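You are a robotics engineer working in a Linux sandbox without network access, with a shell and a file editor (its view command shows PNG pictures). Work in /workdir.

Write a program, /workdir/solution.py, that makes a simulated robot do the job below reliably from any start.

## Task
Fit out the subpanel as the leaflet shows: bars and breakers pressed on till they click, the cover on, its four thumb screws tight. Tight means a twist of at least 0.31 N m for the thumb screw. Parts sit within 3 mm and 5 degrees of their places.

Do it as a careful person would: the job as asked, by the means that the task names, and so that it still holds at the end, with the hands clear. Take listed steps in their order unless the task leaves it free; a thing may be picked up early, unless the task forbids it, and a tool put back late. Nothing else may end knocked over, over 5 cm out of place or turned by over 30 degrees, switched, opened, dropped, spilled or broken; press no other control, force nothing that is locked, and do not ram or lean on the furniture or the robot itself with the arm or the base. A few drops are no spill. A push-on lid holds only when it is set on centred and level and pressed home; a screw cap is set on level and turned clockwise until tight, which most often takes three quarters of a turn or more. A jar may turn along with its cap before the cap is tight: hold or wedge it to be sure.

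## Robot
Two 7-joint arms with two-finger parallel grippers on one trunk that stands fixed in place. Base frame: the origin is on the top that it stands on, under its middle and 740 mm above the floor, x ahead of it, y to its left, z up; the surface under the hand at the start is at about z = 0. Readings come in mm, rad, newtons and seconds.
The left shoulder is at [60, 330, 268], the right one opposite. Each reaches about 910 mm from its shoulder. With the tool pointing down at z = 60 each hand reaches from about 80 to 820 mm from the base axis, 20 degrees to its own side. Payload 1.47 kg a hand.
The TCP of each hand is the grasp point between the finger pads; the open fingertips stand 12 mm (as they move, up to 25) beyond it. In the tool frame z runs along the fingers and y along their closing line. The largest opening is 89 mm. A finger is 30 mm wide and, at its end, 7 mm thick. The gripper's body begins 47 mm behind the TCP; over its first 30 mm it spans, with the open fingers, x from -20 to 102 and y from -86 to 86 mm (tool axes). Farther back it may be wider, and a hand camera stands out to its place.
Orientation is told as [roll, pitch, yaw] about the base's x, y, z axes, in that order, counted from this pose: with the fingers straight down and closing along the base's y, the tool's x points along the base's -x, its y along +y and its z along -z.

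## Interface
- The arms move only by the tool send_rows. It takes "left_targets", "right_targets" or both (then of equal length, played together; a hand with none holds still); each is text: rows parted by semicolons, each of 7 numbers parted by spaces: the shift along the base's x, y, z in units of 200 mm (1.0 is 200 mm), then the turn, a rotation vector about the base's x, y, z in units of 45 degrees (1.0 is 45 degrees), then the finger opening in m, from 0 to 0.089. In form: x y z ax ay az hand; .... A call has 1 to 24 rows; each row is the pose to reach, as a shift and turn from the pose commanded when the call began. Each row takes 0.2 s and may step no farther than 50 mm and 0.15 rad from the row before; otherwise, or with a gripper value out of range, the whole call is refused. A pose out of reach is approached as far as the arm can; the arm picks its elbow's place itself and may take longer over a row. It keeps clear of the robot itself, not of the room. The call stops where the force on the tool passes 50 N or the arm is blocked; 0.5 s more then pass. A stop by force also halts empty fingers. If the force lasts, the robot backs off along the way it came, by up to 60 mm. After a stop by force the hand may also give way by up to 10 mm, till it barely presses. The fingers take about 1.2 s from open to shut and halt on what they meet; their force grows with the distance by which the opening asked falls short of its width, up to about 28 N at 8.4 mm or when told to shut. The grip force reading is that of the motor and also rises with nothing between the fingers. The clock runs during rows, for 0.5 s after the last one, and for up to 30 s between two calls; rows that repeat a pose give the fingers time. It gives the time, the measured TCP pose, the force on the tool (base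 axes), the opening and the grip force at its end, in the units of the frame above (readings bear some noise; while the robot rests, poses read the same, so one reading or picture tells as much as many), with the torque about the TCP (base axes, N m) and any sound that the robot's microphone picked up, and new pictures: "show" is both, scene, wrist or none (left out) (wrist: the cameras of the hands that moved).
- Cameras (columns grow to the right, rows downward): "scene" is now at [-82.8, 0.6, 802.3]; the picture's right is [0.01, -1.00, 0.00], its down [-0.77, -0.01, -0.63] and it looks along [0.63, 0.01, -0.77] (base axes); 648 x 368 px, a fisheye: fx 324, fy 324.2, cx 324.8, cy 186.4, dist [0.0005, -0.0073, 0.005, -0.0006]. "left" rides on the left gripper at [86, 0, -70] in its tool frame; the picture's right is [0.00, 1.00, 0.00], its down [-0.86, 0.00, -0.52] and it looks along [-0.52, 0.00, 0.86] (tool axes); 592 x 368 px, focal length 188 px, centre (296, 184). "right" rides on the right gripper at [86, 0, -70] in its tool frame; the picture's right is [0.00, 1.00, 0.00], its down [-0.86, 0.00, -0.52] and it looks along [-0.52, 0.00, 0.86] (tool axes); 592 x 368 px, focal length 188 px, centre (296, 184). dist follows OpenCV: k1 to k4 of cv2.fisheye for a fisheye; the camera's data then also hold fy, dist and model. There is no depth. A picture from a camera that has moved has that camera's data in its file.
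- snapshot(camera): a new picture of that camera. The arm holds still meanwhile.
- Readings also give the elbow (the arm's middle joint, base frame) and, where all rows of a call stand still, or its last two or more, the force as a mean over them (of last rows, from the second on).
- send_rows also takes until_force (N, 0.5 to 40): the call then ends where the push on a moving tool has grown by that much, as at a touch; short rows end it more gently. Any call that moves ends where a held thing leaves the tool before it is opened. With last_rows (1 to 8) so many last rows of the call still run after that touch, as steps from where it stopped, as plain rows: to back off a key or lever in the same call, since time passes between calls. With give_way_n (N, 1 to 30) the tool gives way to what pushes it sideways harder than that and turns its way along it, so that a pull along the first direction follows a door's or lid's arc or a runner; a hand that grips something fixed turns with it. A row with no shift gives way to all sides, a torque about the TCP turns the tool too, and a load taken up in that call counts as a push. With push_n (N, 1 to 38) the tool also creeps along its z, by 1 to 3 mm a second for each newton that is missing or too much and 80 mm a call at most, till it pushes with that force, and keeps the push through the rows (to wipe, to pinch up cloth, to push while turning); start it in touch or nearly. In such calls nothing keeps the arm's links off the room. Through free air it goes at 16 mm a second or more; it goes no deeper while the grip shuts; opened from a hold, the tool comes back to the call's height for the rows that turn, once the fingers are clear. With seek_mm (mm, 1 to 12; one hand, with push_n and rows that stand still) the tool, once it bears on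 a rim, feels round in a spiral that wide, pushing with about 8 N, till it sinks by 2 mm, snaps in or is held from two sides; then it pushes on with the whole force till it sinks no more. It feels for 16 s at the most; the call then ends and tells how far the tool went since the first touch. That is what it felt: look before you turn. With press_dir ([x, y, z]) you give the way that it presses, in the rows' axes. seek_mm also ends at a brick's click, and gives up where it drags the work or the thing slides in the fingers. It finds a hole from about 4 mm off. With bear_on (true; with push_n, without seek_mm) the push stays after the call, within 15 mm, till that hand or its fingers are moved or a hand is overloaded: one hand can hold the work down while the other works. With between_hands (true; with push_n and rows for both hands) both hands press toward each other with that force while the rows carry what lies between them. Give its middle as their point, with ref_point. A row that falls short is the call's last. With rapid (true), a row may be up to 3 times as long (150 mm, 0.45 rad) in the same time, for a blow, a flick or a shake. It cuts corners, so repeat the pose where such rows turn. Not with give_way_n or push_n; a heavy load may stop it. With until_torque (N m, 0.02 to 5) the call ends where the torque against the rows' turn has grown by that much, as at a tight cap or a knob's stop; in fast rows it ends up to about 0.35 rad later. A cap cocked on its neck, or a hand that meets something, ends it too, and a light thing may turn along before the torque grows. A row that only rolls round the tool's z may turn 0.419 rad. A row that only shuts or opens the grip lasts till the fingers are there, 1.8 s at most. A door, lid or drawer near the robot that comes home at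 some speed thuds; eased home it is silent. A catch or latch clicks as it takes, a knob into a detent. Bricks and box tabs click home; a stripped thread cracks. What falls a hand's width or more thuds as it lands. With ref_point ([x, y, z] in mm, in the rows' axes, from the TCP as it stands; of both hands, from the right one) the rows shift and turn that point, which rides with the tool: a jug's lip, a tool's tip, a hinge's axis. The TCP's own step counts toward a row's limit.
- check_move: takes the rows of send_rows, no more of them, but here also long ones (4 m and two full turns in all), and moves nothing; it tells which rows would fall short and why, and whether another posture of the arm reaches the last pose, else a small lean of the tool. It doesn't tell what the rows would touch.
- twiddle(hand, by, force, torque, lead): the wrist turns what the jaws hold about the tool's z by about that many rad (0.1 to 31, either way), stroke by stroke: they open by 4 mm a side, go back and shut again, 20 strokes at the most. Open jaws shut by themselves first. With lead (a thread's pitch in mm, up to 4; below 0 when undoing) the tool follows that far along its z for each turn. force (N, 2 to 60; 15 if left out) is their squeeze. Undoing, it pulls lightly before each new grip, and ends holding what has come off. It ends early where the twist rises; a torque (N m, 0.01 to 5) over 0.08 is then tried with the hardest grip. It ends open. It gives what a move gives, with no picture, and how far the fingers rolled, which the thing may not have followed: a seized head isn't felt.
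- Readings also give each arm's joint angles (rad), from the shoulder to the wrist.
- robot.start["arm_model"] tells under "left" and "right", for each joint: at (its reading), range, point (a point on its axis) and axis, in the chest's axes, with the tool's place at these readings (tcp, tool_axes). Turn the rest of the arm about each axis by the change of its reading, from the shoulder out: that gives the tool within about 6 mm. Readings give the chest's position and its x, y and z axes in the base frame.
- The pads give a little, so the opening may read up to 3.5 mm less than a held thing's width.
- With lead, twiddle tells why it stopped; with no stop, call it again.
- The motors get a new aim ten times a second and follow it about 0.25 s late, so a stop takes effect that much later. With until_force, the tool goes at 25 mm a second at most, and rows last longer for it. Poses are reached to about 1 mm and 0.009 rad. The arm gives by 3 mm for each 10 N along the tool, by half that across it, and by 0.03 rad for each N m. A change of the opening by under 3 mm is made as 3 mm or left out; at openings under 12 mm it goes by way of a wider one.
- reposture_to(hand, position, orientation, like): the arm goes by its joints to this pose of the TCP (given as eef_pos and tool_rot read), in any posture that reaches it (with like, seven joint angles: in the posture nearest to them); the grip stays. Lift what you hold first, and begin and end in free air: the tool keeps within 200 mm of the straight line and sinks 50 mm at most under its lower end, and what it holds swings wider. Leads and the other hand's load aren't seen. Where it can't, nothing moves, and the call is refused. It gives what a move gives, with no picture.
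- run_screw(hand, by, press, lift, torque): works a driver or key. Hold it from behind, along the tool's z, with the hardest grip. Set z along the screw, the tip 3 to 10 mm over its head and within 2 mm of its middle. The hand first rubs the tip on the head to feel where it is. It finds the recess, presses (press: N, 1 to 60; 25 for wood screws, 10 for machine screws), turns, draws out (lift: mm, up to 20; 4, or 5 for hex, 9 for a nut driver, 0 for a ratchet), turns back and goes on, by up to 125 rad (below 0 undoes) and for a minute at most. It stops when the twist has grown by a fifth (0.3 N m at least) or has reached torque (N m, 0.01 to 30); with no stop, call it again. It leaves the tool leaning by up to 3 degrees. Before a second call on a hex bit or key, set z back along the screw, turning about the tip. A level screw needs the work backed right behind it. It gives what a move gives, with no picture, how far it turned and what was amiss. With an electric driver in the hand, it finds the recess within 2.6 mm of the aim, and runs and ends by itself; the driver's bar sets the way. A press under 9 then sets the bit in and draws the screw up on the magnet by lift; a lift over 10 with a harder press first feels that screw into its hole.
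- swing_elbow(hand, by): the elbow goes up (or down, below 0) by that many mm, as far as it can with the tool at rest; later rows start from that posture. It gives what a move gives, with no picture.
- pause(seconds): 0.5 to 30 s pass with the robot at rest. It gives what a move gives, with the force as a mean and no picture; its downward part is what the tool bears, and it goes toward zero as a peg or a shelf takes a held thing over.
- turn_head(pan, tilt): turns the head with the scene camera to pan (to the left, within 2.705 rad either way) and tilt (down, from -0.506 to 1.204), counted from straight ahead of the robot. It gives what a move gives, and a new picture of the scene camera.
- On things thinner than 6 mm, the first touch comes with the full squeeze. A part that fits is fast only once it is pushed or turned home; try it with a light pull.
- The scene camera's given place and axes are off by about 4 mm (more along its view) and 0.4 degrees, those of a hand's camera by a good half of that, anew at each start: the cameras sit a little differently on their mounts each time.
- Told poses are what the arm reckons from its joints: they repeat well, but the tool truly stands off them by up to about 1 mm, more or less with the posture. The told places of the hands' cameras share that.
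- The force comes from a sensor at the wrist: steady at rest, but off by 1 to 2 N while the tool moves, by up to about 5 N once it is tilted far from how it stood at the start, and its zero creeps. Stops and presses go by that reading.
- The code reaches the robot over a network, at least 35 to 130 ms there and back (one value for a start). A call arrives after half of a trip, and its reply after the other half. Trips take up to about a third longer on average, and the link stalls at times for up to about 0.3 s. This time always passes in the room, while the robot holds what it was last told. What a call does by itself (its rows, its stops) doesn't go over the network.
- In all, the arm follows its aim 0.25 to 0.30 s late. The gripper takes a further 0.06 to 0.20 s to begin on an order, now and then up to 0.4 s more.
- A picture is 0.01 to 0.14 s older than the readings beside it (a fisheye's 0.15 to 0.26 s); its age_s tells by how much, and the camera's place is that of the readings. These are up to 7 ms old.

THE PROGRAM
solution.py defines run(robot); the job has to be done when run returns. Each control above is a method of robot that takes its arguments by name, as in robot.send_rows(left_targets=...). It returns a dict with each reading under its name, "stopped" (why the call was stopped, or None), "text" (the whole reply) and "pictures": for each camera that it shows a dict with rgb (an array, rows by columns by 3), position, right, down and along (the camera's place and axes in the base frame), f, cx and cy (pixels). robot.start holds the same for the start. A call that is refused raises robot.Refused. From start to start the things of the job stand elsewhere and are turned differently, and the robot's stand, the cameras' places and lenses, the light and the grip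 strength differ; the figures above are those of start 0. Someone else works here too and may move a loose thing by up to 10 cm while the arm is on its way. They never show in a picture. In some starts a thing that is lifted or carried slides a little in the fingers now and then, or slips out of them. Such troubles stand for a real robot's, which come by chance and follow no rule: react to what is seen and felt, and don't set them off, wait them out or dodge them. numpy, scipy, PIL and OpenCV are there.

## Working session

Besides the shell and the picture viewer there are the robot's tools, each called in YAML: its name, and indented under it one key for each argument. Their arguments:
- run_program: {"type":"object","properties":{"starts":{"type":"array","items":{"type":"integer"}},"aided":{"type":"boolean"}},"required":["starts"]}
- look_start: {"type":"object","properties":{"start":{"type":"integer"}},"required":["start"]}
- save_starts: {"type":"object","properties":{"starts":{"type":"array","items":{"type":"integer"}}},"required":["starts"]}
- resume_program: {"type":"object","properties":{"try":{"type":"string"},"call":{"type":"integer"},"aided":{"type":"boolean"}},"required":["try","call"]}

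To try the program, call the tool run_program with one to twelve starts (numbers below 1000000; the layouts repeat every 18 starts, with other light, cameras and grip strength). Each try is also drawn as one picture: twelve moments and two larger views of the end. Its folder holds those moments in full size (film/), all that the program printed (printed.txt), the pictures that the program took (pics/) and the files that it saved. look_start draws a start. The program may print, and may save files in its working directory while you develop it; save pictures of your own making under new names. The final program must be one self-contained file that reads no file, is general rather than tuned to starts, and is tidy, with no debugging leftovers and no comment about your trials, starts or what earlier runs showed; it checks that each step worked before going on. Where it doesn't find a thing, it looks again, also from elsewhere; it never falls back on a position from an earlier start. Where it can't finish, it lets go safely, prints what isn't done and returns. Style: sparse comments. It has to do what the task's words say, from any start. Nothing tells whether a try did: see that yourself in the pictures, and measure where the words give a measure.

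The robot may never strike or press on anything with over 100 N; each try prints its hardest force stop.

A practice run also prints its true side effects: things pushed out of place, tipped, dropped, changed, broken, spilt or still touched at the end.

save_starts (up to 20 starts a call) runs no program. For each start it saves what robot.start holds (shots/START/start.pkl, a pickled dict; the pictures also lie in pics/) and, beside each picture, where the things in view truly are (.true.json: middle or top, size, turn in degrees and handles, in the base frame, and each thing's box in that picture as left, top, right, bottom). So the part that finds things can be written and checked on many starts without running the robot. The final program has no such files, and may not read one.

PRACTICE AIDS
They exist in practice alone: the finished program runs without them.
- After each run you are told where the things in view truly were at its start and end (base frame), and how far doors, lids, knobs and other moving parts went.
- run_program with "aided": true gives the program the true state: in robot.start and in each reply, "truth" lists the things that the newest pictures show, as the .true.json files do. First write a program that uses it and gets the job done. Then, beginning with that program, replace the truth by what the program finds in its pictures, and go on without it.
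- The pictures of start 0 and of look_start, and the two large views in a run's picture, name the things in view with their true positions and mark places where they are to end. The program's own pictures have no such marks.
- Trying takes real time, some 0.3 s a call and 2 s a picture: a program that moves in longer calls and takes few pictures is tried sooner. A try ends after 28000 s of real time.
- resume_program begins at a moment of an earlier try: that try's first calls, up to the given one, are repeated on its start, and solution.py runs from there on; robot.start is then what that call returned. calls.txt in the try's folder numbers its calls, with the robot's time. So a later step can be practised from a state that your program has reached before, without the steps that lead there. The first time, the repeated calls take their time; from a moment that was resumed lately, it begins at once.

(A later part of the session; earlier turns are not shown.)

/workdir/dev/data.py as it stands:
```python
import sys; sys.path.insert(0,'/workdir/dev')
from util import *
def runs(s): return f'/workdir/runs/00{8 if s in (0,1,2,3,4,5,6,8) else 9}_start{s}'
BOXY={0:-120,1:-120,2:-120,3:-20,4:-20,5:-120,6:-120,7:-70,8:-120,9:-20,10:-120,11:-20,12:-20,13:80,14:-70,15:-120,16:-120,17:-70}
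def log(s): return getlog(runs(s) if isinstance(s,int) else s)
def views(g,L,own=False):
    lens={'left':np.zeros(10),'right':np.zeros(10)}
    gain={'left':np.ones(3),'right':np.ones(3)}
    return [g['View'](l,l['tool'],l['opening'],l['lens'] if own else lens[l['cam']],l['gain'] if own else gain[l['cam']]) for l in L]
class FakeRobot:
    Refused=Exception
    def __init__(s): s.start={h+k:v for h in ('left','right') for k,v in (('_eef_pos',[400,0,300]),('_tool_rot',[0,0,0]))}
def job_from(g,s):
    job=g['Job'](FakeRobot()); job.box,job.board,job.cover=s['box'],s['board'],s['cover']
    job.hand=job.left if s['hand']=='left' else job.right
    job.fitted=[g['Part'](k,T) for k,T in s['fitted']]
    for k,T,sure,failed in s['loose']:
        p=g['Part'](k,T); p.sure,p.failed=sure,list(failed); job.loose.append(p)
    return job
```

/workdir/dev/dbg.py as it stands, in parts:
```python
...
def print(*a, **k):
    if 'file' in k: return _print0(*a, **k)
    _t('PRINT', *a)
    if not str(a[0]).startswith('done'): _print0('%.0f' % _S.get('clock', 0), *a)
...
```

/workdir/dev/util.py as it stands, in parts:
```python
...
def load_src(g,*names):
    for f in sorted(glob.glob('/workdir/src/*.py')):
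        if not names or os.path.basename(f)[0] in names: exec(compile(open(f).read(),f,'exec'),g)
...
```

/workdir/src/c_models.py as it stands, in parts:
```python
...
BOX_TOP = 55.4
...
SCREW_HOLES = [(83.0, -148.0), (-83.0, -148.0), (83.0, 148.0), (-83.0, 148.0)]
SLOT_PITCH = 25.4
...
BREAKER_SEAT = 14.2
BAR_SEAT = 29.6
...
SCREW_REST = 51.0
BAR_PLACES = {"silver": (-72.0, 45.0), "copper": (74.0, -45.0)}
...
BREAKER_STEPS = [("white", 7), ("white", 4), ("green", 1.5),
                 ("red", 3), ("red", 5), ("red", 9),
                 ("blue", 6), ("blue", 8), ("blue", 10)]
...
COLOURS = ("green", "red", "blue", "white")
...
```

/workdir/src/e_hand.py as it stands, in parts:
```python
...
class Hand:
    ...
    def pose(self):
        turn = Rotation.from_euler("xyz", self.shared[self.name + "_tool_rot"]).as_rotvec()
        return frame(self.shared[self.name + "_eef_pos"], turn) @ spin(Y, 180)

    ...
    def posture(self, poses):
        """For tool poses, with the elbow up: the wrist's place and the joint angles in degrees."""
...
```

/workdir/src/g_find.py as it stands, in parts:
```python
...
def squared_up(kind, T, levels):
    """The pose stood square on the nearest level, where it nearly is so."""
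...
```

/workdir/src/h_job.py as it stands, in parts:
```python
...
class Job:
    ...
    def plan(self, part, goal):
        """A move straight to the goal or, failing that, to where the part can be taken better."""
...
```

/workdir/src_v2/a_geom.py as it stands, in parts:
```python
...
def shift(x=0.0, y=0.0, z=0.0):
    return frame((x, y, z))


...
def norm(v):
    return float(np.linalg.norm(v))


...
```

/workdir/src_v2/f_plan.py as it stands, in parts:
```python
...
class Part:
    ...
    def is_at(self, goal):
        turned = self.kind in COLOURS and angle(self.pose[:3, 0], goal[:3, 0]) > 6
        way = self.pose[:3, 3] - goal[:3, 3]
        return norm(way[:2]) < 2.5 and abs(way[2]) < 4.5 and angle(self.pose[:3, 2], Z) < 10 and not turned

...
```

```bash
cd /workdir && cat src/f_plan.py; cat dev/y8.py; cat dev/build.sh
```

```text
# ---------------------------------------------------------------- planning grasps

MARGINS = (0.5, 1.5, 3.0, 5.0, 8.0)
CROWDING = np.array([np.inf, 30, 12, 4, 1, 0])
MOST_LEAN, MOST_SLOPE, MOST_DROP = 68, 28, 16.0
AWKWARD = 240


class Relief:
    """The height of things, seen from above on a millimetre grid."""

    CORNER, SIZE = np.array([100, -1000]), np.array([800, 2000])

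    def __init__(self, things):
        self.height = np.zeros(self.SIZE, np.float32)
        self.height += stand_height(self.CORNER[0] + np.arange(self.SIZE[0]))[:, None]
        for shape, T in things:
            for (normals, offsets), hull in zip(shape.solids, shape.hulls):
                cells = self.cells(apply(T, hull))
                window = tuple(slice(c.min(), c.max() + 1) for c in cells)
                xy = np.moveaxis(np.mgrid[window], 0, -1) + self.CORNER
                normals = normals @ T[:3, :3].T
                up = np.where(abs(normals[:, 2]) < 1e-6, 1e-6, normals[:, 2])
                z = (offsets + normals @ T[:3, 3] - xy @ normals[:, :2].T) / up
                top, bottom = z[..., up > 0].min(-1), z[..., up < 0].max(-1)
                self.height[window] = np.maximum(self.height[window], np.where(top > bottom, top, 0))

    def cells(self, points):
        return tuple((points[..., k] - self.CORNER[k] + 0.5).astype(int).clip(0, self.SIZE[k] - 1) for k in (0, 1))

    @cached_property
    def layers(self):
        discs = [cv2.getStructuringElement(cv2.MORPH_ELLIPSE, (2 * int(margin) + 1,) * 2) for margin in MARGINS]
        return [cv2.dilate(self.height, disc) + margin / 2 for disc, margin in zip(discs, MARGINS)]

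    def margins_kept(self, poses, points):
        placed = apply_all(poses, points)
        cells = self.cells(placed)
        return sum((placed[..., 2] > layer[cells]).all(1).astype(int) for layer in self.layers)

    def crowding(self, poses, width, opening):
        """A cost for how near the gripper comes to things on its way straight down to these poses."""
        fingers = self.margins_kept(poses, finger_points(width, opening))
        return np.where(self.margins_kept(poses, body_points(opening)) >= 4, CROWDING[fingers], np.inf)

    def levels(self, point):
        """The heights of the main flat faces around a point."""
        row, column = self.cells(np.asarray(point))
        patch = self.height[max(row - 40, 0):row + 41, max(column - 40, 0):column + 41]
        heights, counts = np.unique(patch.round(1), return_counts=True)
        return [float(heights[k]) for k in np.argsort(-counts)[:3] if counts[k] > 150] or [0.0]

    @cached_property
    def flats(self):
        return sum(cv2.distanceTransform((abs(self.height - level) < 1).astype(np.uint8), cv2.DIST_L2, 3) for level in (0, BOARD_TOP))

    def room(self, points):
        """How far the surface stays flat and low around each point."""
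        return self.flats[self.cells(points)]


class Part:
    def __init__(self, kind, pose, sure=True):
        self.kind, self.shape, self.pose, self.sure = kind, SHAPES[kind], pose, sure
        self.failed, self.doubted = [], False

    @property
    def middle(self):
        return self.shape.middle(self.pose)

    @property
    def turns_needed(self):
        """How many quarter turns in the fingers it takes to stand it upright."""
        tilt = angle(self.pose[:3, 2], Z)
        if tilt < 45:
            return 0
        return 1 if (abs(self.pose[2, 1]) > 0.7 if self.kind in BAR_PLACES else tilt < 135) else 2

    def is_at(self, goal):
        turned = self.kind in COLOURS and angle(self.pose[:3, 0], goal[:3, 0]) > 6
        way = self.pose[:3, 3] - goal[:3, 3]
        return norm(way[:2]) < 2.5 and abs(way[2]) < 4.5 and angle(self.pose[:3, 2], Z) < 10 and not turned

    def pinches(self):
        """Where it can be pinched: point, closing line, width and a cost, in its own frame."""
        if self.kind == "screw":
            level = heading(np.cross(self.pose[2, :3], Z))
            height, width = (3.5, 5) if self.turns_needed == 2 else (21.5, 25)
            return [((0, 0, height), spin(Z, level + a)[:3, 0], width, 0) for a in range(0, 180, 15)] + [((0, 0, 14.1), Z, 28, 10)]
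        if self.kind in BAR_PLACES:
            return [((0, y, 5.8), line, 12, abs(y) / 8) for y in (0, -17, 17, -34, 34) for line in (X, Z)]
        wide = round(2 * self.shape.hulls[2][:, 1].max())
        sides = [((x, 0, z), Y, wide, 6) for x, z in ((0, 50), (0, 26), (-24, 26), (24, 26))]
        upright = [((-14, 0, 27.8), Z, 56, 15), ((-32, 0, 19.9), Z, 40, 18), ((32, 0, 19.9), Z, 40, 18)]
        return [((0, 0, 47), X, 44, 0), ((0, 0, 53), X, 44, 25), ((0, 0, 26), X, 73, 8)] + sides + upright

    def grasps(self):
        """Sets of tool poses in its frame that differ in how deep and how far aside they take it: poses, costs, width."""
        aside, bite = np.array(list(itertools.product((0, -4, 4, -8, 8, -12, 12), (3, 4, 5, 7)))).T
        for point, line, width, cost in self.pinches():
            if abs(90 - angle(self.pose[:3, :3] @ line, Z)) > MOST_SLOPE:
                continue
            offsets = np.array([shift(x, 0, z - tip_reach(width)) for x, z in zip(aside, bite)])
            for side, turn in itertools.product((1, -1), np.arange(0, 360, 7.5)):
                along = spin(line, turn)[:3, :3] @ (X if line[2] else Z)
                if angle(self.pose[:3, :3] @ along, -Z) < MOST_LEAN:
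                    yield axes(point, side * line, along) @ offsets, cost + (aside / 4) ** 2 + 2 * (7 - bite), width

    def rests(self, turns):
        """Its resting attitudes that are this many quarter turns from upright."""
        if self.kind == "screw":
            rolls = range(0, 180, 30) if self.turns_needed == 2 else [heading(self.pose[2, :2]) + 180]
            return [[], [spin(Y, 90) @ spin(Z, -roll) for roll in rolls], [spin(Y, 180)]][turns]
        about_x, about_y = ([spin(axis, a) for a in (90, -90)] for axis in (X, Y))
        return ([[np.eye(4)], about_x, about_y] if self.kind in BAR_PLACES else [[np.eye(4)], about_x + about_y, []])[turns]


class Move(NamedTuple):
    cost: float
    hand: Hand
    grasp: np.ndarray
    width: float
    opening: float
    target: np.ndarray
    release: float


def effort(hand, poses, lift, leaning=1.0):
    """A cost for leaning the tool and stretching the arm, at these poses and `lift` above them."""
    lean, slope = np.arccos(-poses[..., 2, 2].clip(-1, 1)) / DEG, np.arcsin(abs(poses[..., 2, 1]).clip(0, 1)) / DEG
    cost = np.where((lean < MOST_LEAN) & (slope < MOST_SLOPE), leaning * ((lean / 15) ** 2 + ramp(lean, 2, 6)) + (slope / 8) ** 2, np.inf)
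    some = np.isfinite(cost)
    strain = np.maximum(hand.strain(poses[some]), hand.strain(shift(z=lift) @ poses[some]))
    cost[some] += np.where(strain > 1.06, np.inf, np.interp(strain, [0.85, 1, 1.002, 1.06], [0, 6, 150, 250]))
    return cost


def roomiest(relief, poses, width, openings):
    """For each pose, the cost of the best opening, and that opening; `openings` maps extra widths to their own costs."""
    costs = np.array([relief.crowding(poses, width, width + more) + extra for more, extra in openings.items()])
    return costs.min(0), width + np.array(list(openings))[costs.argmin(0)]


def clearance(relief, T, move):
    """How far above a pose the tool has to stop for the fingers to stay off the things beside it."""
    lifts = np.arange(-3, MOST_DROP + 5, 0.5)
    kept = relief.margins_kept(np.array([shift(z=lift) @ T for lift in lifts]), finger_points(move.width, move.release))
    return lifts[(kept >= 2).argmax()] + 0.7


def plan_move(hand, part, targets, extras, here, there, limit):
    """The cheapest grasp, under `limit`, with which this hand takes a part to one of the target poses."""
    sets = list(part.grasps())
    if not sets or not len(targets):
        return None
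    lifts = [CLEAR - apply(T, part.shape.points)[:, 2].min() for T in (part.pose, targets[0])]
    central = np.array([poses[1] for poses, _, _ in sets])
    picking = effort(hand, part.pose @ central, lifts[0])
    for T in part.failed:
        picking += 20 * np.exp(-((part.pose @ central - T)[:, :3, :3] ** 2).sum((1, 2)) / 0.4)
    putting = effort(hand, targets @ central[:, None], lifts[1], 2.5 if part.kind == "screw" else 1.2) + extras
    bounds = picking + putting.min(1) + [costs.min() for _, costs, _ in sets]
    own, best = Relief([(part.shape, part.pose)]), None
    for k in np.argsort(bounds):
        if bounds[k] >= limit:
            break
        grasps, costs, width = sets[k]
        picks = part.pose @ grasps
        usual, wide = (np.where(own.margins_kept(picks, np.vstack([finger_points(gap, gap), body_points(width)])) >= 2, 0, np.inf)
                       for gap in (width + 12, min(width + 32, 88)))
        crowding, openings = roomiest(here, picks, width, {12: usual, 6: usual + 6, min(32, 88 - width): wide + 30})
        clear = [not part.shape.holds(apply(grasp, finger_points(width + 2, width + 6)), 0.5).any() for grasp in grasps]
        costs = np.where(clear, picking[k] + costs + crowding, np.inf)
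        for t in np.argsort(putting[k])[:10]:
            some = np.flatnonzero(costs + putting[k, t] < limit)
            if len(some):
                crowding, releases = roomiest(there, targets[t] @ grasps[some], width, {10: 0, 5: 2})
                totals = costs[some] + putting[k, t] + crowding
                g = totals.argmin()
                if totals[g] < limit:
                    limit = totals[g]
                    best = Move(limit, hand, grasps[some[g]], width, openings[some[g]], targets[t], releases[g])
    return best


def pushes(hand, shape, pose, lengths, spread, fixed, relief):
    """Ways to slide a thing over the table, clear of `fixed`, with shut fingertips: cost, first tool pose and travel."""
    points, middle = apply(pose, shape.points), shape.middle(pose)
    low, high = points.min(0), points.max(0)
    core = np.mgrid[tuple(slice(a, b, 3) for a, b in zip(low, high))].reshape(3, -1).T
    core = core[shape.holds(apply(inv(pose), core), -1.5)]
    for length, turn in itertools.product(lengths, (0, 180, 90, 270, 45, 135, 225, 315)[:8 if spread == 1 else 4]):
        way = spin(Z, heading(pose[:3, 1]) + turn)[:3, 0]
        slides = np.arange(0, length + 6, 5)[:, None] * way
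        swept = core + slides[:, None]
        blocked = (fixed.height[fixed.cells(swept)] > np.maximum(core[:, 2], stand_height(swept[..., 0] - 1)) + 1).any()
        if blocked or middle[0] + length * way[0] > max(680, middle[0] + 5):
            continue
        choices = []
        for (yaw, half, asides), height in itertools.product(((0, 15, (0, -3, 3, -5, 5)), (90, 13, (0, -6, 6, -11, 11))), (0.3, 0.5)):
            behind = middle + (dot(points - middle, way).min() - half - 5) * way
            behind[2] = low[2] + height * min(high[2] - low[2], 26)
            for aside, flip, lean in itertools.product(asides, (0, 180), (0, -11, 11, -22, 22)):
                T = frame(behind + spread * aside * np.cross(Z, way)) @ spin(way, lean) @ pointing_down(tip_reach(0) * Z, heading(way) + yaw + flip)
                poses = np.array([frame(slide) @ T for slide in slides[::2]])
                choices.append(((relief.crowding(poses, 0, 0) + effort(hand, poses, CLEAR)).max() + abs(aside) + 8 * height, T))
        cost, T = min(choices, key=lambda choice: choice[0])
        if cost < np.inf:
            yield cost + length / 3, T, length * way
import re,glob,numpy as np,cv2,pickle
R=[]
for f in sorted(glob.glob('/workdir/runs/0[23]*/trace.txt')):
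    st=int(f.split('start')[1].split('/')[0]); run=int(f.split('/')[-2][:3])
    if run<24: continue
    for l in open(f):
        m=re.search(r' \. ([lr]) .*J \[(.*)\]',l)
        if not m: continue
        j=list(map(int,m.group(2).split())); k=re.search(r'leant on something, up to (\d+)',l)
        R.append((run,st%18,m.group(1)=='l',*j[:4],int(k.group(1)) if k else 0))
R=np.array(R); pickle.dump(R,open('/workdir/v/lean.pkl','wb')); print(len(R))
for r in R[R[:,7]>0]: print(r[:2],'lr'[1-r[2]],r[3:7],r[7],'N')
for side in (1,0):
    print('left' if side else 'right','- per layout: lowest J1 seen at J3<-15 (count under -8)')
    print({int(L):(int(R[(R[:,1]==L)&(R[:,2]==side)&(R[:,5]<-15)&(R[:,4]>5),3].min()),int(((R[:,1]==L)&(R[:,2]==side)&(R[:,5]<-15)&(R[:,4]>5)&(R[:,3]<-8)).sum())) for L in range(18)})
#!/bin/bash
# build.sh [extra dev files]
cd /workdir; cat src/*.py "$@" > solution.py; python3 -m py_compile solution.py
```

```bash
cd /workdir && python3 dev/y8.py; cat src/c_models.py | grep -n -i -B2 -A8 "stand_height"; grep -n "def stand_height" -A8 src/*.py
```

```text
34626
[28 12] l [-11  27 -21 102] 7 N
[28 12] l [-12  32 -20 103] 15 N
[28 12] l [-12  37 -19 103] 6 N
[28 12] l [-12  37 -19 103] 5 N
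[28 12] l [-12  35 -19 103] 11 N
[28 17] r [-50  40 -21  79] 5 N
[29  2] r [-13  15 -24 117] 5 N
[29  7] l [  1  26 -22  88] 5 N
[29  7] l [-12  15 -22 116] 9 N
[29 10] r [-52  39 -21  81] 12 N
[30  7] l [ 10  31  18 100] 7 N
[30  7] l [ 10  31  19 100] 4 N
[30  7] l [ 11  31  18 100] 7 N
[30  7] l [ 10  31  18 100] 6 N
[30  8] r [ -4  18 -19 128] 5 N
[33  2] r [-12  15 -24 117] 7 N
[33 12] l [  5  27  19 106] 6 N
[33 12] l [-35  56  73 103] 42 N
[34 12] l [-14  26 -18 122] 9 N
[34 12] l [-12  32 -20 121] 8 N
left - per layout: lowest J1 seen at J3<-15 (count under -8)
{0: (-14, 7), 1: (-25, 61), 2: (-15, 14), 3: (-23, 1), 4: (0, 0), 5: (1, 0), 6: (20, 0), 7: (-14, 8), 8: (21, 0), 9: (-16, 8), 10: (-12, 5), 11: (-37, 88), 12: (-14, 20), 13: (-36, 111), 14: (-35, 60), 15: (-22, 10), 16: (-27, 59), 17: (-31, 143)}
right - per layout: lowest J1 seen at J3<-15 (count under -8)
{0: (-8, 0), 1: (-19, 32), 2: (-15, 22), 3: (-5, 0), 4: (17, 0), 5: (-12, 13), 6: (-2, 0), 7: (-50, 9), 8: (-4, 0), 9: (14, 0), 10: (-52, 34), 11: (5, 0), 12: (-46, 16), 13: (19, 0), 14: (-4, 0), 15: (10, 0), 16: (-23, 38), 17: (-51, 108)}
139-
140-
141:def stand_height(x):
142-    """The leaflet's stand rises toward the robot; nothing is planned under this slope."""
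143-    return np.clip((340 - x) * 1.2, 0, 280)
src/c_models.py:141:def stand_height(x):
src/c_models.py-142-    """The leaflet's stand rises toward the robot; nothing is planned under this slope."""
src/c_models.py-143-    return np.clip((340 - x) * 1.2, 0, 280)
```

```bash
cd /workdir; ls shots | head -30; python3 - <<'E'
import json,glob
for s in range(18):
    fs=sorted(glob.glob(f'shots/{s}/pics/*scene.true.json'))
    if not fs: continue
    d=json.load(open(fs[0]))
    it=d if isinstance(d,list) else d.get('things',d)
    if s==0: print([ (t.get('name')) for t in it])
    for t in it:
        if 'leaf' in t['name'] or 'stand' in t['name'] or 'sheet' in t['name']: print(s,t)
E
```

```text
0
1
10
11
12
13
14
15
16
17
2
3
4
5
6
7
8
9
['dead front cover', 'double breaker', 'plug-on breaker', 'plug-on breaker', 'plug-on breaker', 'plug-on breaker', 'plug-on breaker', 'plug-on breaker', 'plug-on breaker', 'plug-on breaker', 'neutral bar', 'ground bar', 'thumb screw', 'thumb screw', 'thumb screw', 'thumb screw']
```

View /workdir/start0/pics/000_scene.png

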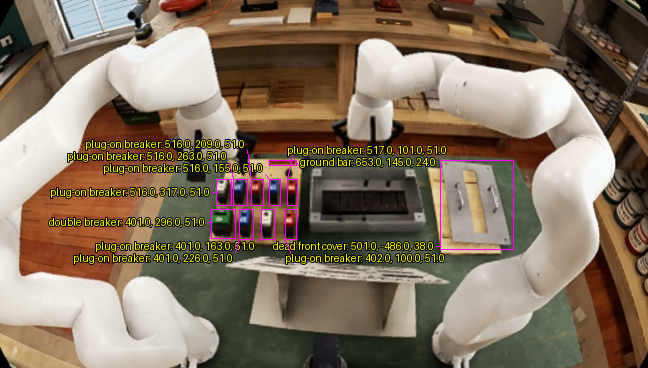

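```bash
cd /workdir && ls shots/7/pics shots/12/pics runs/034_start156/film | head -40; grep -h "leant" runs/034_start156/trace.txt runs/029_*/trace.txt | cut -c1-330 | head; python3 - <<'E'
from PIL import Image
ims=[Image.open(f'/workdir/shots/{s}/pics/000_scene.png').convert('RGB') for s in (7,12,13,2)]
W=Image.new('RGB',(1296,736))
for k,i in enumerate(ims): W.paste(i,((k%2)*648,(k//2)*368))
W.save('/workdir/v/m.png')
E
```

```text
runs/034_start156/film:
00_0s.png
01_36s.png
02_118s.png
03_172s.png
04_283s.png
05_397s.png
06_605s.png
07_826s.png
08_1041s.png
09_1240s.png
10_1544s.png
11_1746s.png

shots/12/pics:
000_left.json
000_left.png
000_left.true.json
000_right.json
000_right.png
000_right.true.json
000_scene.json
000_scene.png
000_scene.true.json

shots/7/pics:
000_left.json
000_left.png
000_left.true.json
000_right.json
000_right.png
000_right.true.json
000_scene.json
000_scene.png
000_scene.true.json
1230 #37     . l ease_to<travel<pick<bring_nearer [484.  358.4  94.4] ln [-64.  -9.] yaw 115 F [-0.1  0.1  0.2] op 30.7 the left upper arm leant on something, up to 9 N J [ -14   26  -18  122   63   85 -136]
1240 #42     . l ease_to<draw_out<lift<bring_nearer [483.9 357.5  62.7] ln [-63.  -9.] yaw 115 F [0.2 0.3 0. ] op 24.7 the left upper arm leant on something, up to 8 N J [ -12   32  -20  121   65   85 -140]
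 814 #426     . r swing<travel<pick_cover<install_cover [ 473.3 -626.1  128.2] ln [-0. -0.] yaw 43 F [0.6 0.2 0. ] op 88.8 the right upper arm leant on something, up to 5 N J [-13  15 -24 117   8  50  96]
2273 #1058     . l swing<travel<view_from<hunt [628.4 489.1 209.3] ln [-0.  0.] yaw 180 F [-0.4  0.5 -0.5] op 88.8 the left upper arm leant on something, up to 5 N J [  1  26 -22  88  10  69 -22]
2274 #1060     . l swing<travel<view_from<close_views [487.7 606.2 130. ] ln [0. 0.] yaw 180 F [-0.9 -0.2 -0.4] op 88.8 the left upper arm leant on something, up to 9 N J [-12  15 -22 116   7  50 -38]
2126 #959     . r swing<travel<view_from<close_views [ 313.2 -910.9  129.7] ln [-0.  0.] yaw -150 F [-1.1 -0.5  0.7] op 88.4 the right upper arm leant on something, up to 12 N J [ -52   39  -21   81   14   63 -104]
```

View /workdir/v/m.png

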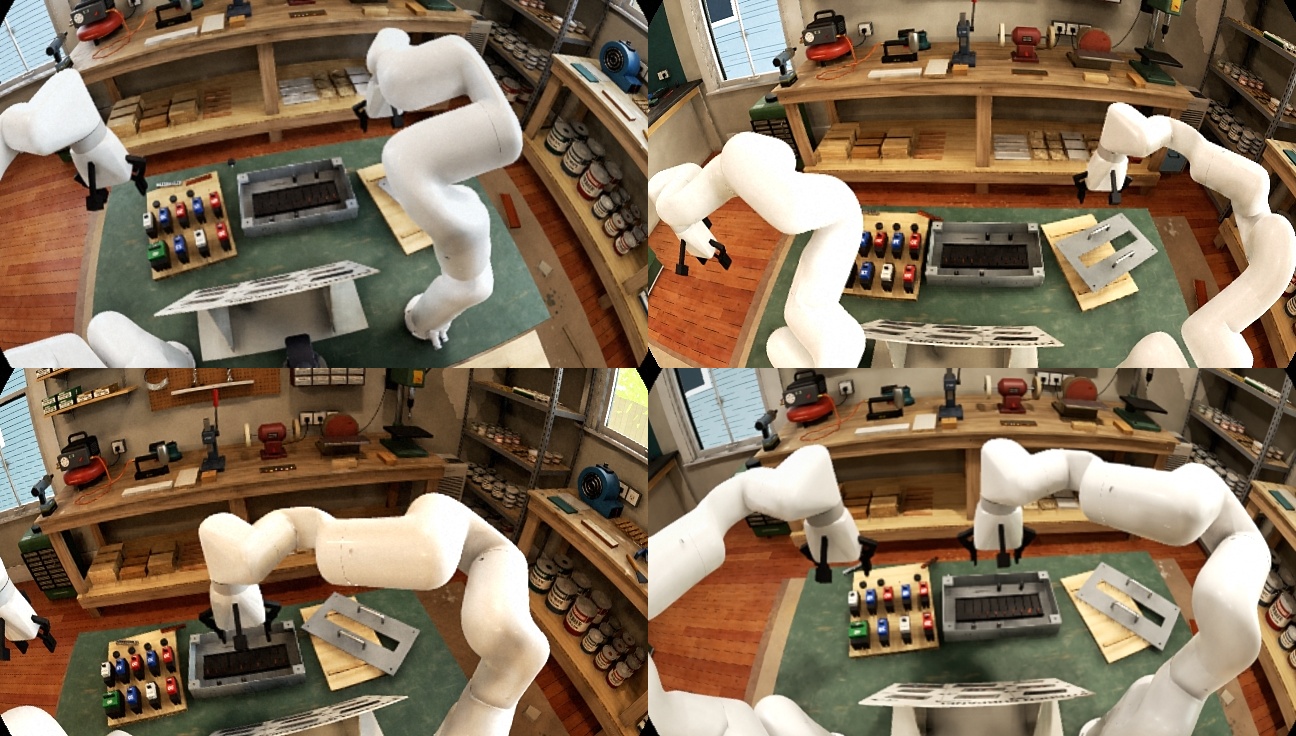

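```bash
cd /workdir && python3 - <<'E'
import json,glob
for s in range(18):
    out={}
    for f in sorted(glob.glob(f'shots/{s}/pics/*.true.json')):
        d=json.load(open(f)); it=d if isinstance(d,list) else d.get('things',d)
        for t in it:
            if 'cover' in t['name']: out['cover']=t.get('middle')
            if 'double' in t['name']: out['dbl']=t.get('middle')
    print(s,out)
E
```

```text
0 {'cover': None, 'dbl': None}
1 {'cover': None, 'dbl': None}
2 {'cover': None, 'dbl': None}
3 {'cover': None, 'dbl': None}
4 {'cover': None, 'dbl': None}
5 {'cover': None, 'dbl': None}
6 {'cover': None, 'dbl': None}
7 {'cover': None, 'dbl': None}
8 {'cover': None, 'dbl': None}
9 {'cover': None, 'dbl': None}
10 {'cover': None, 'dbl': None}
11 {'cover': None, 'dbl': None}
12 {'cover': None, 'dbl': None}
13 {'cover': None, 'dbl': None}
14 {'cover': None, 'dbl': None}
15 {'cover': None, 'dbl': None}
16 {'cover': None, 'dbl': None}
17 {'cover': None, 'dbl': None}
```

```bash
cd /workdir && python3 - <<'E'
import json,glob,pickle,re
import numpy as np
d=json.load(open('shots/0/pics/000_scene.true.json')); it=d if isinstance(d,list) else d.get('things',d); print(it[0])
c=pickle.load(open('v/cal.pkl','rb'))
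for s in range(18):
    try:
        e=c[s]; 
        b=[x for x in (e.values() if isinstance(e,dict) else e) if getattr(x,'shape',None)==(4,4)][0]
        print(s,b[:2,3].round(),end='; ')
    except Exception as ex: print(s,ex)
E
cat dev/dbg.py | head -70
```

```text
{'name': 'dead front cover', 'centre': [501.0, -486.0, 38.0], 'size': [330.0, 200.0, 40.0], 'yaw': -6.0, 'tilt': 0, 'foot_top_z': [18.0, 58.0], 'handles': [[494.0, -548.0, 51.0], [508.0, -424.0, 51.0]], 'box': [440, 160, 513, 249]}
0 [ 497. -120.]; 1 [ 498. -120.]; 2 [ 498. -120.]; 3 [499. -20.]; 4 [497. -21.]; 5 [ 498. -120.]; 6 [ 497. -119.]; 7 [498. -70.]; 8 [ 499. -120.]; 9 [499. -19.]; 10 [ 497. -120.]; 11 [497. -20.]; 12 [498. -21.]; 13 [498.  80.]; 14 [497. -71.]; 15 [ 498. -120.]; 16 [ 497. -121.]; 17 [498. -70.]; 

import pickle as _pk, time as _time, sys as _sys, traceback as _tb
np.set_printoptions(precision=1, suppress=True, linewidth=200)
_LOG, _S, _N, _JOB, _STATES = [], {}, [0], [], []
_F = open('trace.txt', 'w')
def _t(*a):
    print('%4.0f #%d' % (_S.get('clock', 0), _N[0]), *a, file=_F, flush=True)
def _who(skip=2):
    names, f = [], _sys._getframe(skip)
    while f and len(names) < 5:
        n = f.f_code.co_name
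        if not n.startswith(('_', '<')) and n not in ('call', 'rows', 'run', 'install', 'move', 'slide', 'carry'): names.append(n)
        f = f.f_back
    return '<'.join(names[:4])
def _p(T):
    return '%s tilt %.0f yaw %.1f' % (T[:3, 3], angle(T[:3, 2], Z), heading(T[:3, 0]))
def lean_and_yaw(T):
    lean = unit(np.cross(-Z, T[:3, 2])) * angle(-Z, T[:3, 2]) * DEG
    return lean, heading(-(frame(turn=-lean) @ T)[:3, 0])
_call0 = Hand.call
def _call(self, control, **a):
    _N[0] += 1
    try: r = _call0(self, control, **a)
    except Trouble as e:
        _N[0] -= 1; _t('  REFUSED', control, e); raise
    _S.update(self.shared)
    if control != 'snapshot':
        lean, yaw = lean_and_yaw(self.pose)
        extra = [l[:200] for l in r['text'].splitlines() if not l.startswith(('clock', 'left_', 'right_', 'chest', 'head', 'truth', 'pictures', 'left joints', 'right joints', 'stops so', 'hardest press'))]
        extra = [e.replace('the force on the tool changed by as much as was asked', 'TOUCH')[:(60 if 'TOUCH' in e or 'as much as' in e else 200)] for e in extra]
        _t('    .', self.name[0], _who(), self.at, 'ln', (lean[:2] / DEG).round(), 'yaw %.0f' % yaw, 'F', self.force, *(['T', (1000 * np.array(self.shared[self.name + '_torque'])).round()] if r['stopped'] else []), 'op', self.opening, *extra, 'J', (np.array(self.shared[self.name + '_joint angles']) / DEG).round().astype(int))
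    return r
Hand.call = _call
_look0 = Hand.look
def _look(self):
    v = _look0(self)
    picture = self.shared['pictures'][self.name]
    _LOG.append(dict(picture, tool=self.pose, opening=self.opening, cam=self.name, lens=self.lens.copy(), gain=self.gain.copy(), tag=_who(), truth=self.shared.get('truth'), clock=self.shared['clock'], call=_N[0], joints=self.shared[self.name + '_joint angles']))
    _t('   look', len(_LOG) - 1, self.name[0], _who())
    return v
Hand.look = _look
def _wrap(owner, name, before=None, after=None):
    f0 = owner[name] if isinstance(owner, dict) else getattr(owner, name)
    def _f(*a, **k):
        if before: before(*a, **k)
        c = _time.process_time()
        r = f0(*a, **k)
        if after: after(r, _time.process_time() - c, *a, **k)
        return r
    owner.__setitem__(name, _f) if isinstance(owner, dict) else setattr(owner, name, _f)
def _state(job):
    return dict(call=_N[0], box=job.box, board=job.board, cover=job.cover, hand=job.hand.name, lens=[h.lens.copy() for h in job.hands], gain=[h.gain.copy() for h in job.hands],
                loose=[(p.kind, p.pose, p.sure, list(p.failed)) for p in job.loose], fitted=[(p.kind, p.pose) for p in job.fitted])
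def _plan(m, c, job, part, goal):
    _STATES.append(dict(_state(job), what='plan', part=job.loose.index(part), goal=goal))
    if not m: return _t('PLAN none', part.kind, _p(part.pose), 'cpu %.1f' % c)
    a, b = part.pose @ m.grasp, m.target @ m.grasp
    _t('PLAN', part.kind, _p(part.pose), '->', _p(m.target), m.hand.name, 'cost %.0f w %s op %s rel %s' % (m.cost, m.width, m.opening, m.release), 'g', m.grasp[:3, 3], 'leans %.0f %.0f' % (angle(a[:3, 2], -Z), angle(b[:3, 2], -Z)), 'cpu %.1f' % c)
_wrap(Job, 'plan', after=_plan)
_wrap(Job, 'install', before=lambda job, kind, place: (_JOB.append(job), _STATES.append(dict(_state(job), what='install ' + kind)), _t('INSTALL', kind, place[:3, 3])))
_wrap(Job, 'install_cover', before=lambda job: (_STATES.append(dict(_state(job), what='cover')), _t('INSTALL cover')))
_wrap(Job, 'survey', after=lambda r, c, job, keep=None: (_t('SURVEY cpu %.0f board' % c, _p(job.board)), [_t('   ', p.kind, _p(p.pose)) for p in job.loose]))
_wrap(Job, 'calibrate', after=lambda r, c, job, h: _t('CAL', h.name, _p(job.box), (h.lens / LENS_DOUBT)))
_wrap(Job, 'inspect', after=lambda r, c, job, kind, point, guess=None: _t('INSPECT', kind, point, '->', r and _p(r.pose), 'cpu %.0f' % c))
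_wrap(Job, 'hunt', before=lambda job, kind, point: _t('HUNT', kind))
_wrap(Job, 'push_free', before=lambda job, part, goal, limit: _t('PUSH', part.kind))
_wrap(Job, 'let_go', before=lambda job: _t('LET GO'))
_wrap(Job, 'locate_cover', after=lambda r, c, job, g: _t('COVER', r is not None and _p(r)))
_wrap(Job, 'cover_in_hand', after=lambda r, c, job, g: _t('  cover_in_hand d', (inv(r) - inv(g))[:3, 3], 'turn', rotvec(inv(r) @ g) / DEG))
```

```bash
cd /workdir && cat dev/p4.py; cat dev/sub.py; grep -n "swivel" src/*.py dev/*.py | grep -v "^src/e_hand"; grep -n "def blend" -A4 src/a_geom.py; cat dev/x7.py | head -40
```

```text
import sys,json; sys.path.insert(0,'/workdir/dev')
from data import *
load_src(globals())
P=pickle.load(open('v/parts.pkl','rb')); Q={}
for s in range(18):
    seen={}
    for f in glob.glob(f'shots/{s}/pics/*.true.json'):
        d=json.load(open(f)); d=d if isinstance(d,list) else d.get('things',d)
        for t in d:
            if 'cover' not in t['name']: seen[(t['name'][:3],tuple(int(v) for v in t['centre']))]=t
    if s not in P:
        print('no',s,[(k,t['yaw']) for k,t in seen.items() if k[0] in('plu','dou')]); 
        box=shift(498,BOXY[s],0); a=[t for k,t in seen.items() if k[0]=='dou'][0]
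        b0,board0,parts0=P[8]; g0=[T for k,T in parts0 if k=='green'][0]
        M=frame(np.array(a['centre'])*[1,1,0])@spin(Z,-3)@inv(frame(g0[:3,3]*[1,1,0]))
        P[s]=(box,M@board0,[(k,M@T) for k,T in parts0 if k in COLOURS])
    box,board,parts=P[s]; out=[(k,T) for k,T in parts if k in COLOURS]
    for (n,c),t in seen.items():
        kind={'gro':'copper','neu':'silver','thu':'screw'}.get(n)
        if not kind: continue
        sh=SHAPES[kind]; m=[T for k,T in parts if k==kind and norm(sh.middle(T)-c)<6 and abs(angle(T[:3,2],Z)-t['tilt'])<12]
        if m: out.append((kind,m[0])); continue
        if kind=='screw': R=spin(Z,t['yaw'])@spin(Y,t['tilt']) if t['tilt']==90 else spin(Z,t['yaw'])@spin(Y,t['tilt'])
        else: R=spin(Z,t['yaw']-90)@(spin(Y,90) if t['tilt']==90 else spin(X,t['tilt']))
        out.append((kind,frame(np.array(c)-sh.middle(R))@R)); print(s,'made',kind,c,t['yaw'],t['tilt'],t['size'])
    Q[s]=(box,board,out)
pickle.dump(Q,open('v/parts_true.pkl','wb'))
def sub(name, *pairs):
    p='/workdir/src/'+name; s=open(p).read()
    for old,new in zip(pairs[::2],pairs[1::2]):
        assert s.count(old)==1,(s.count(old),old)
        s=s.replace(old,new)
    open(p,'w').write(s)
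def between(name,a,b,new):
    p='/workdir/src/'+name; s=open(p).read()
    i=s.index(a); j=len(s) if b is None else s.index(b,i)
    open(p,'w').write(s[:i]+new+s[j:])
dev/p8.py:9:        h.swivel=sw*DEG
65:def blend(u, v, radians):
66-    """u turned toward v, which is square to it."""
67-    radians = np.asarray(radians)[..., None]
68-    return u * np.cos(radians) + v * np.sin(radians)
69-
import sys,re,glob; sys.path.insert(0,'/workdir/dev')
from data import *
load_src(globals())
H={n[0]:Hand(None,n,{}) for n in ('left','right')}
rows=[]
for f in sum((sorted(glob.glob('runs/%s_*/trace.txt'%p)) for p in sys.argv[1:]),[]):
    last={}
    for l in open(f):
        m=re.match(r' *(\d+) #\d+ +\. ([lr]) (\S+) .*op ([\d.]+).* J \[(.*)\]',l)
        if not m: continue
        h=H[m[2]]; J=np.array(m[5].split(),float)*h.mirror
        if m[3].startswith('swing') and m[2] in last and 'unwind' not in m[3]:
            P=np.array([apply(h.tool_at(j),tip_reach(float(m[4]))*Z) for j in np.linspace(last[m[2]],J,21)])
            line=np.linspace(P[0],P[-1],21); d=unit(P[-1]-P[0]); off=P-line
            if norm(P[-1]-P[0])>40: off-=np.outer(off@d,d)
            rows.append((f[5:-10].replace('_start','/'),int(m[1]),'<'.join(m[3].split('<')[1:3]),P[:,2].min(),min(P[0,2],P[-1,2])-P[:,2].min(),np.linalg.norm(off[:,:2],axis=1).max(),abs(J-last[m[2]])[2]))
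        last[m[2]]=J
import collections
by=collections.defaultdict(list)
for r in rows: by[r[2].split('<')[0]].append(r)
for k,R in by.items():
    key=(lambda r:r[3]) if k=='travel' else (lambda r:-max(r[4],r[5]))
    print(k,len(R),' '.join('%s@%d z%.0f dip%.0f side%.0f roll%.0f;'%(r[0],r[1],*r[3:]) for r in sorted(R,key=key)[:6 if k in('travel','tighten') else 2]))
    if k!='travel': print('   median dip %.1f side %.1f'%(np.median([r[4] for r in R]),np.median([r[5] for r in R])))
```

```bash
cd /workdir && cat dev/p8.py dev/p7.py 2>/dev/null | head -70; ls dev
```

```text
import sys,time; sys.path.insert(0,'/workdir/dev')
from data import *
load_src(globals())
class Rb: start={}
job=Job(Rb); h=job.left
for p in [(687,117,6),(685,60,6),(695,90,19),(704,185,6),(704,100,6),(700,361,6),(675,497,15),(572,-165,36),(498,-221,60),(632,30,14)]:
    o=[]
    for sw in (-10,0,11,22):
        h.swivel=sw*DEG
        T=pointing_down(np.array(p)+22*Z,180); j=h.posture(T)[1]
        o.append('pan %3d J2 %.1f (touch %.0f) J4 %d'%(j[0],j[1],np.interp(-j[0],[0,10,20,30,40,50],[29,47,52,52,54,58]),j[3]))
    print(p,' | '.join(o))
import sys,time; sys.path.insert(0,'/workdir/dev')
from data import *
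load_src(globals())
P=pickle.load(open('v/parts_true.pkl','rb'))
class Rb: start={}
for s,kind in ((16,'silver'),):
    job=Job(Rb); job.box,job.board,parts=P[s]; job.loose=[Part(k,squared_up(k,T,[0,17.7]) if squared_up(k,T,[0,17.7]) is not None else T) for k,T in parts if not (s==10 and k=='silver')]
    part=[p for p in job.loose if p.kind==kind][0]
    goal=job.box@shift(*BAR_PLACES[kind],BAR_SEAT)
    print([ (p.kind,p.middle.round()) for p in job.loose if p.kind in BAR_PLACES])
    beside=Relief([t for t in job.known() if t[0] is not BOARD])
    for c,T,way in pushes(job.left,BOARD,job.board,(20,),8,Relief([(BOX,job.box),(part.shape,part.pose)]),beside): print(c,T[:3,3],way)
    job.board=shift(-20)@job.board
    for p in job.loose:
        if p is not part: p.pose=shift(-20)@p.pose
    m=job.plan(part,goal); print(m and m.cost)
    sets=list(part.grasps()); central=np.array([p[1] for p,_,_ in sets]); print(np.sort(job.left.strain(part.pose@central))[:10])
a.py
ba.py
base.py
build.sh
c1.py
c2.py
c3.py
c4.py
c5.py
c6.py
c7.py
crop.py
data.py
dbg.py
drop.py
e1.py
e2.py
e3.py
e4.py
e5.py
e6.py
g1.py
k1.py
k2.py
k3.py
k4.py
l1.py
leaf.py
lens0.pkl
m1.py
m2.py
m3.py
meas.py
mkb.py
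mks.py
mkstate.py
mksurv.py
mkt.py
mont.py
ortho.py
p1.py
p2.py
p3.py
p4.py
p5.py
p6.py
p7.py
p8.py
s1.py
s2.py
sag.py
sg.py
state.py
sub.py
sum.py
t1.py
t10.py
t11.py
t2.py
t3.py
t4.py
t5.py
t6.py
t7.py
t8.py
t9.py
tg.py
tr.sh
tri.py
truth.py
tum.py
u1.py
u2.py
u3.py
u4.py
u5.py
u6.py
u7.py
util.py
v1.py
v2.py
v3.py
w1.py
w10.py
w11.py
w12.py
w13.py
w14.py
w15.py
w16.py
w2.py
w3.py
w4.py
w5.py
w6.py
w7.py
w8.py
w9.py
x1.py
x2.py
x3.py
x4.py
x5.py
x6.py
x7.py
y1.py
y2.py
y3.py
y4.py
y5.py
y6.py
y7.py
y8.py
z1.py
```

```bash
cd /workdir && cp -r src src_v3 && cat > dev/q1.py <<'E'
import sys,time; sys.path.insert(0,'/workdir/dev')
from data import *
load_src(globals())
P=pickle.load(open('v/parts_true.pkl','rb'))
class Rb: start={}
out={}
for s in map(int,sys.argv[2].split(',')):
    job=Job(Rb); job.box,job.board,parts=P[s]
    job.loose=[]
    for k,T in parts:
        S=squared_up(k,T,[0,17.7]); job.loose.append(Part(k,T if S is None else S))
    steps=[(m,shift(*at,BAR_SEAT)) for m,at in BAR_PLACES.items()]+[(c,shift(0,(sl-5.5)*SLOT_PITCH,BREAKER_SEAT)) for c,sl in BREAKER_STEPS]+[('cover',None)]+[('screw',shift(*at,SCREW_REST)) for at in SCREW_HOLES]
    line=[];low=99
    for kind,place in steps:
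        if kind=='cover': job.cover=job.box@shift(z=BOX_TOP); continue
        goal=job.box@place
        ps=[p for p in job.loose if p.kind==kind]
        if not ps: line.append(kind[:2]+'?'); continue
        part=min(ps,key=lambda p:norm(p.middle-goal[:3,3])+50*p.turns_needed); chain=[]
        for n in range(6):
            if part.is_at(goal): break
            m=job.plan(part,goal)
            if not m: chain.append('X'); break
            job.hand=m.hand
            for T in (part.pose@m.grasp,m.target@m.grasp): low=min(low,-m.hand.side*m.hand.posture(T)[1][0])
            chain.append('%.0f'%m.cost); part.pose=m.target
        job.loose.remove(part); part.pose=goal; job.fitted.append(part)
        if kind not in COLOURS or len(chain)>1 or float(chain[0].replace('X','999'))>60: line.append(kind[:2]+':'+'/'.join(chain))
    print(s,'J1>=%.0f'%low,' '.join(line),flush=True)
E
(python3 dev/q1.py a 0,1,2,3,4,5,6,7,8 > v/q1_a0.txt 2>&1 & python3 dev/q1.py a 9,10,11,12,13,14,15,16,17 > v/q1_a1.txt 2>&1; wait); cat v/q1_a0.txt v/q1_a1.txt
```

```text
0 J1>=18 si:20 co:45 sc:19/4 sc:15/8 sc:3 sc:56
1 J1>=7 si:18 co:46 sc:11/4 sc:14/8 sc:3 sc:156/76
2 J1>=-15 si:154/34 co:51 sc:12/4 sc:217/155/77 sc:3 sc:2
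3 J1>=7 si:21 co:32 sc:12/7 sc:7 sc:2 sc:6
4 J1>=9 si:20 co:30 sc:X sc:3 sc:10 sc:5
5 J1>=7 si:18 co:44 sc:X sc:11/8 sc:3 sc:156/76
6 J1>=22 si:17 co:44 sc:10/4 sc:14/8 sc:2 sc:1
7 J1>=15 si:18 co:31 sc:17/8 sc:8 sc:1 sc:2
8 J1>=25 si:17 co:43 sc:9/4 sc:13/9 sc:2 sc:1
9 J1>=1 si:19 co:31 sc:11/7 sc:7 sc:3 sc:165/77
10 J1>=7 si:18 co:X sc:10/4 sc:14/8 sc:3 sc:155/76
11 J1>=-8 si:19 co:30 sc:170/77 sc:4 sc:14 sc:32
12 J1>=2 si:19 co:28 sc:11/7 sc:7 sc:1 sc:174/77
13 J1>=-5 si:21 co:27 sc:6 sc:2 sc:3 sc:8
14 J1>=-29 si:334/38 co:33 sc:11/8 sc:9 sc:2 sc:7
15 J1>=8 si:18 co:41 sc:9/4 sc:13/8 sc:6 sc:173/76
16 J1>=8 si:X co:34 sc:12/4 sc:15/8 sc:4 sc:175/75
17 J1>=8 si:24 co:33 sc:11/8 sc:9 sc:2 sc:158/77
```

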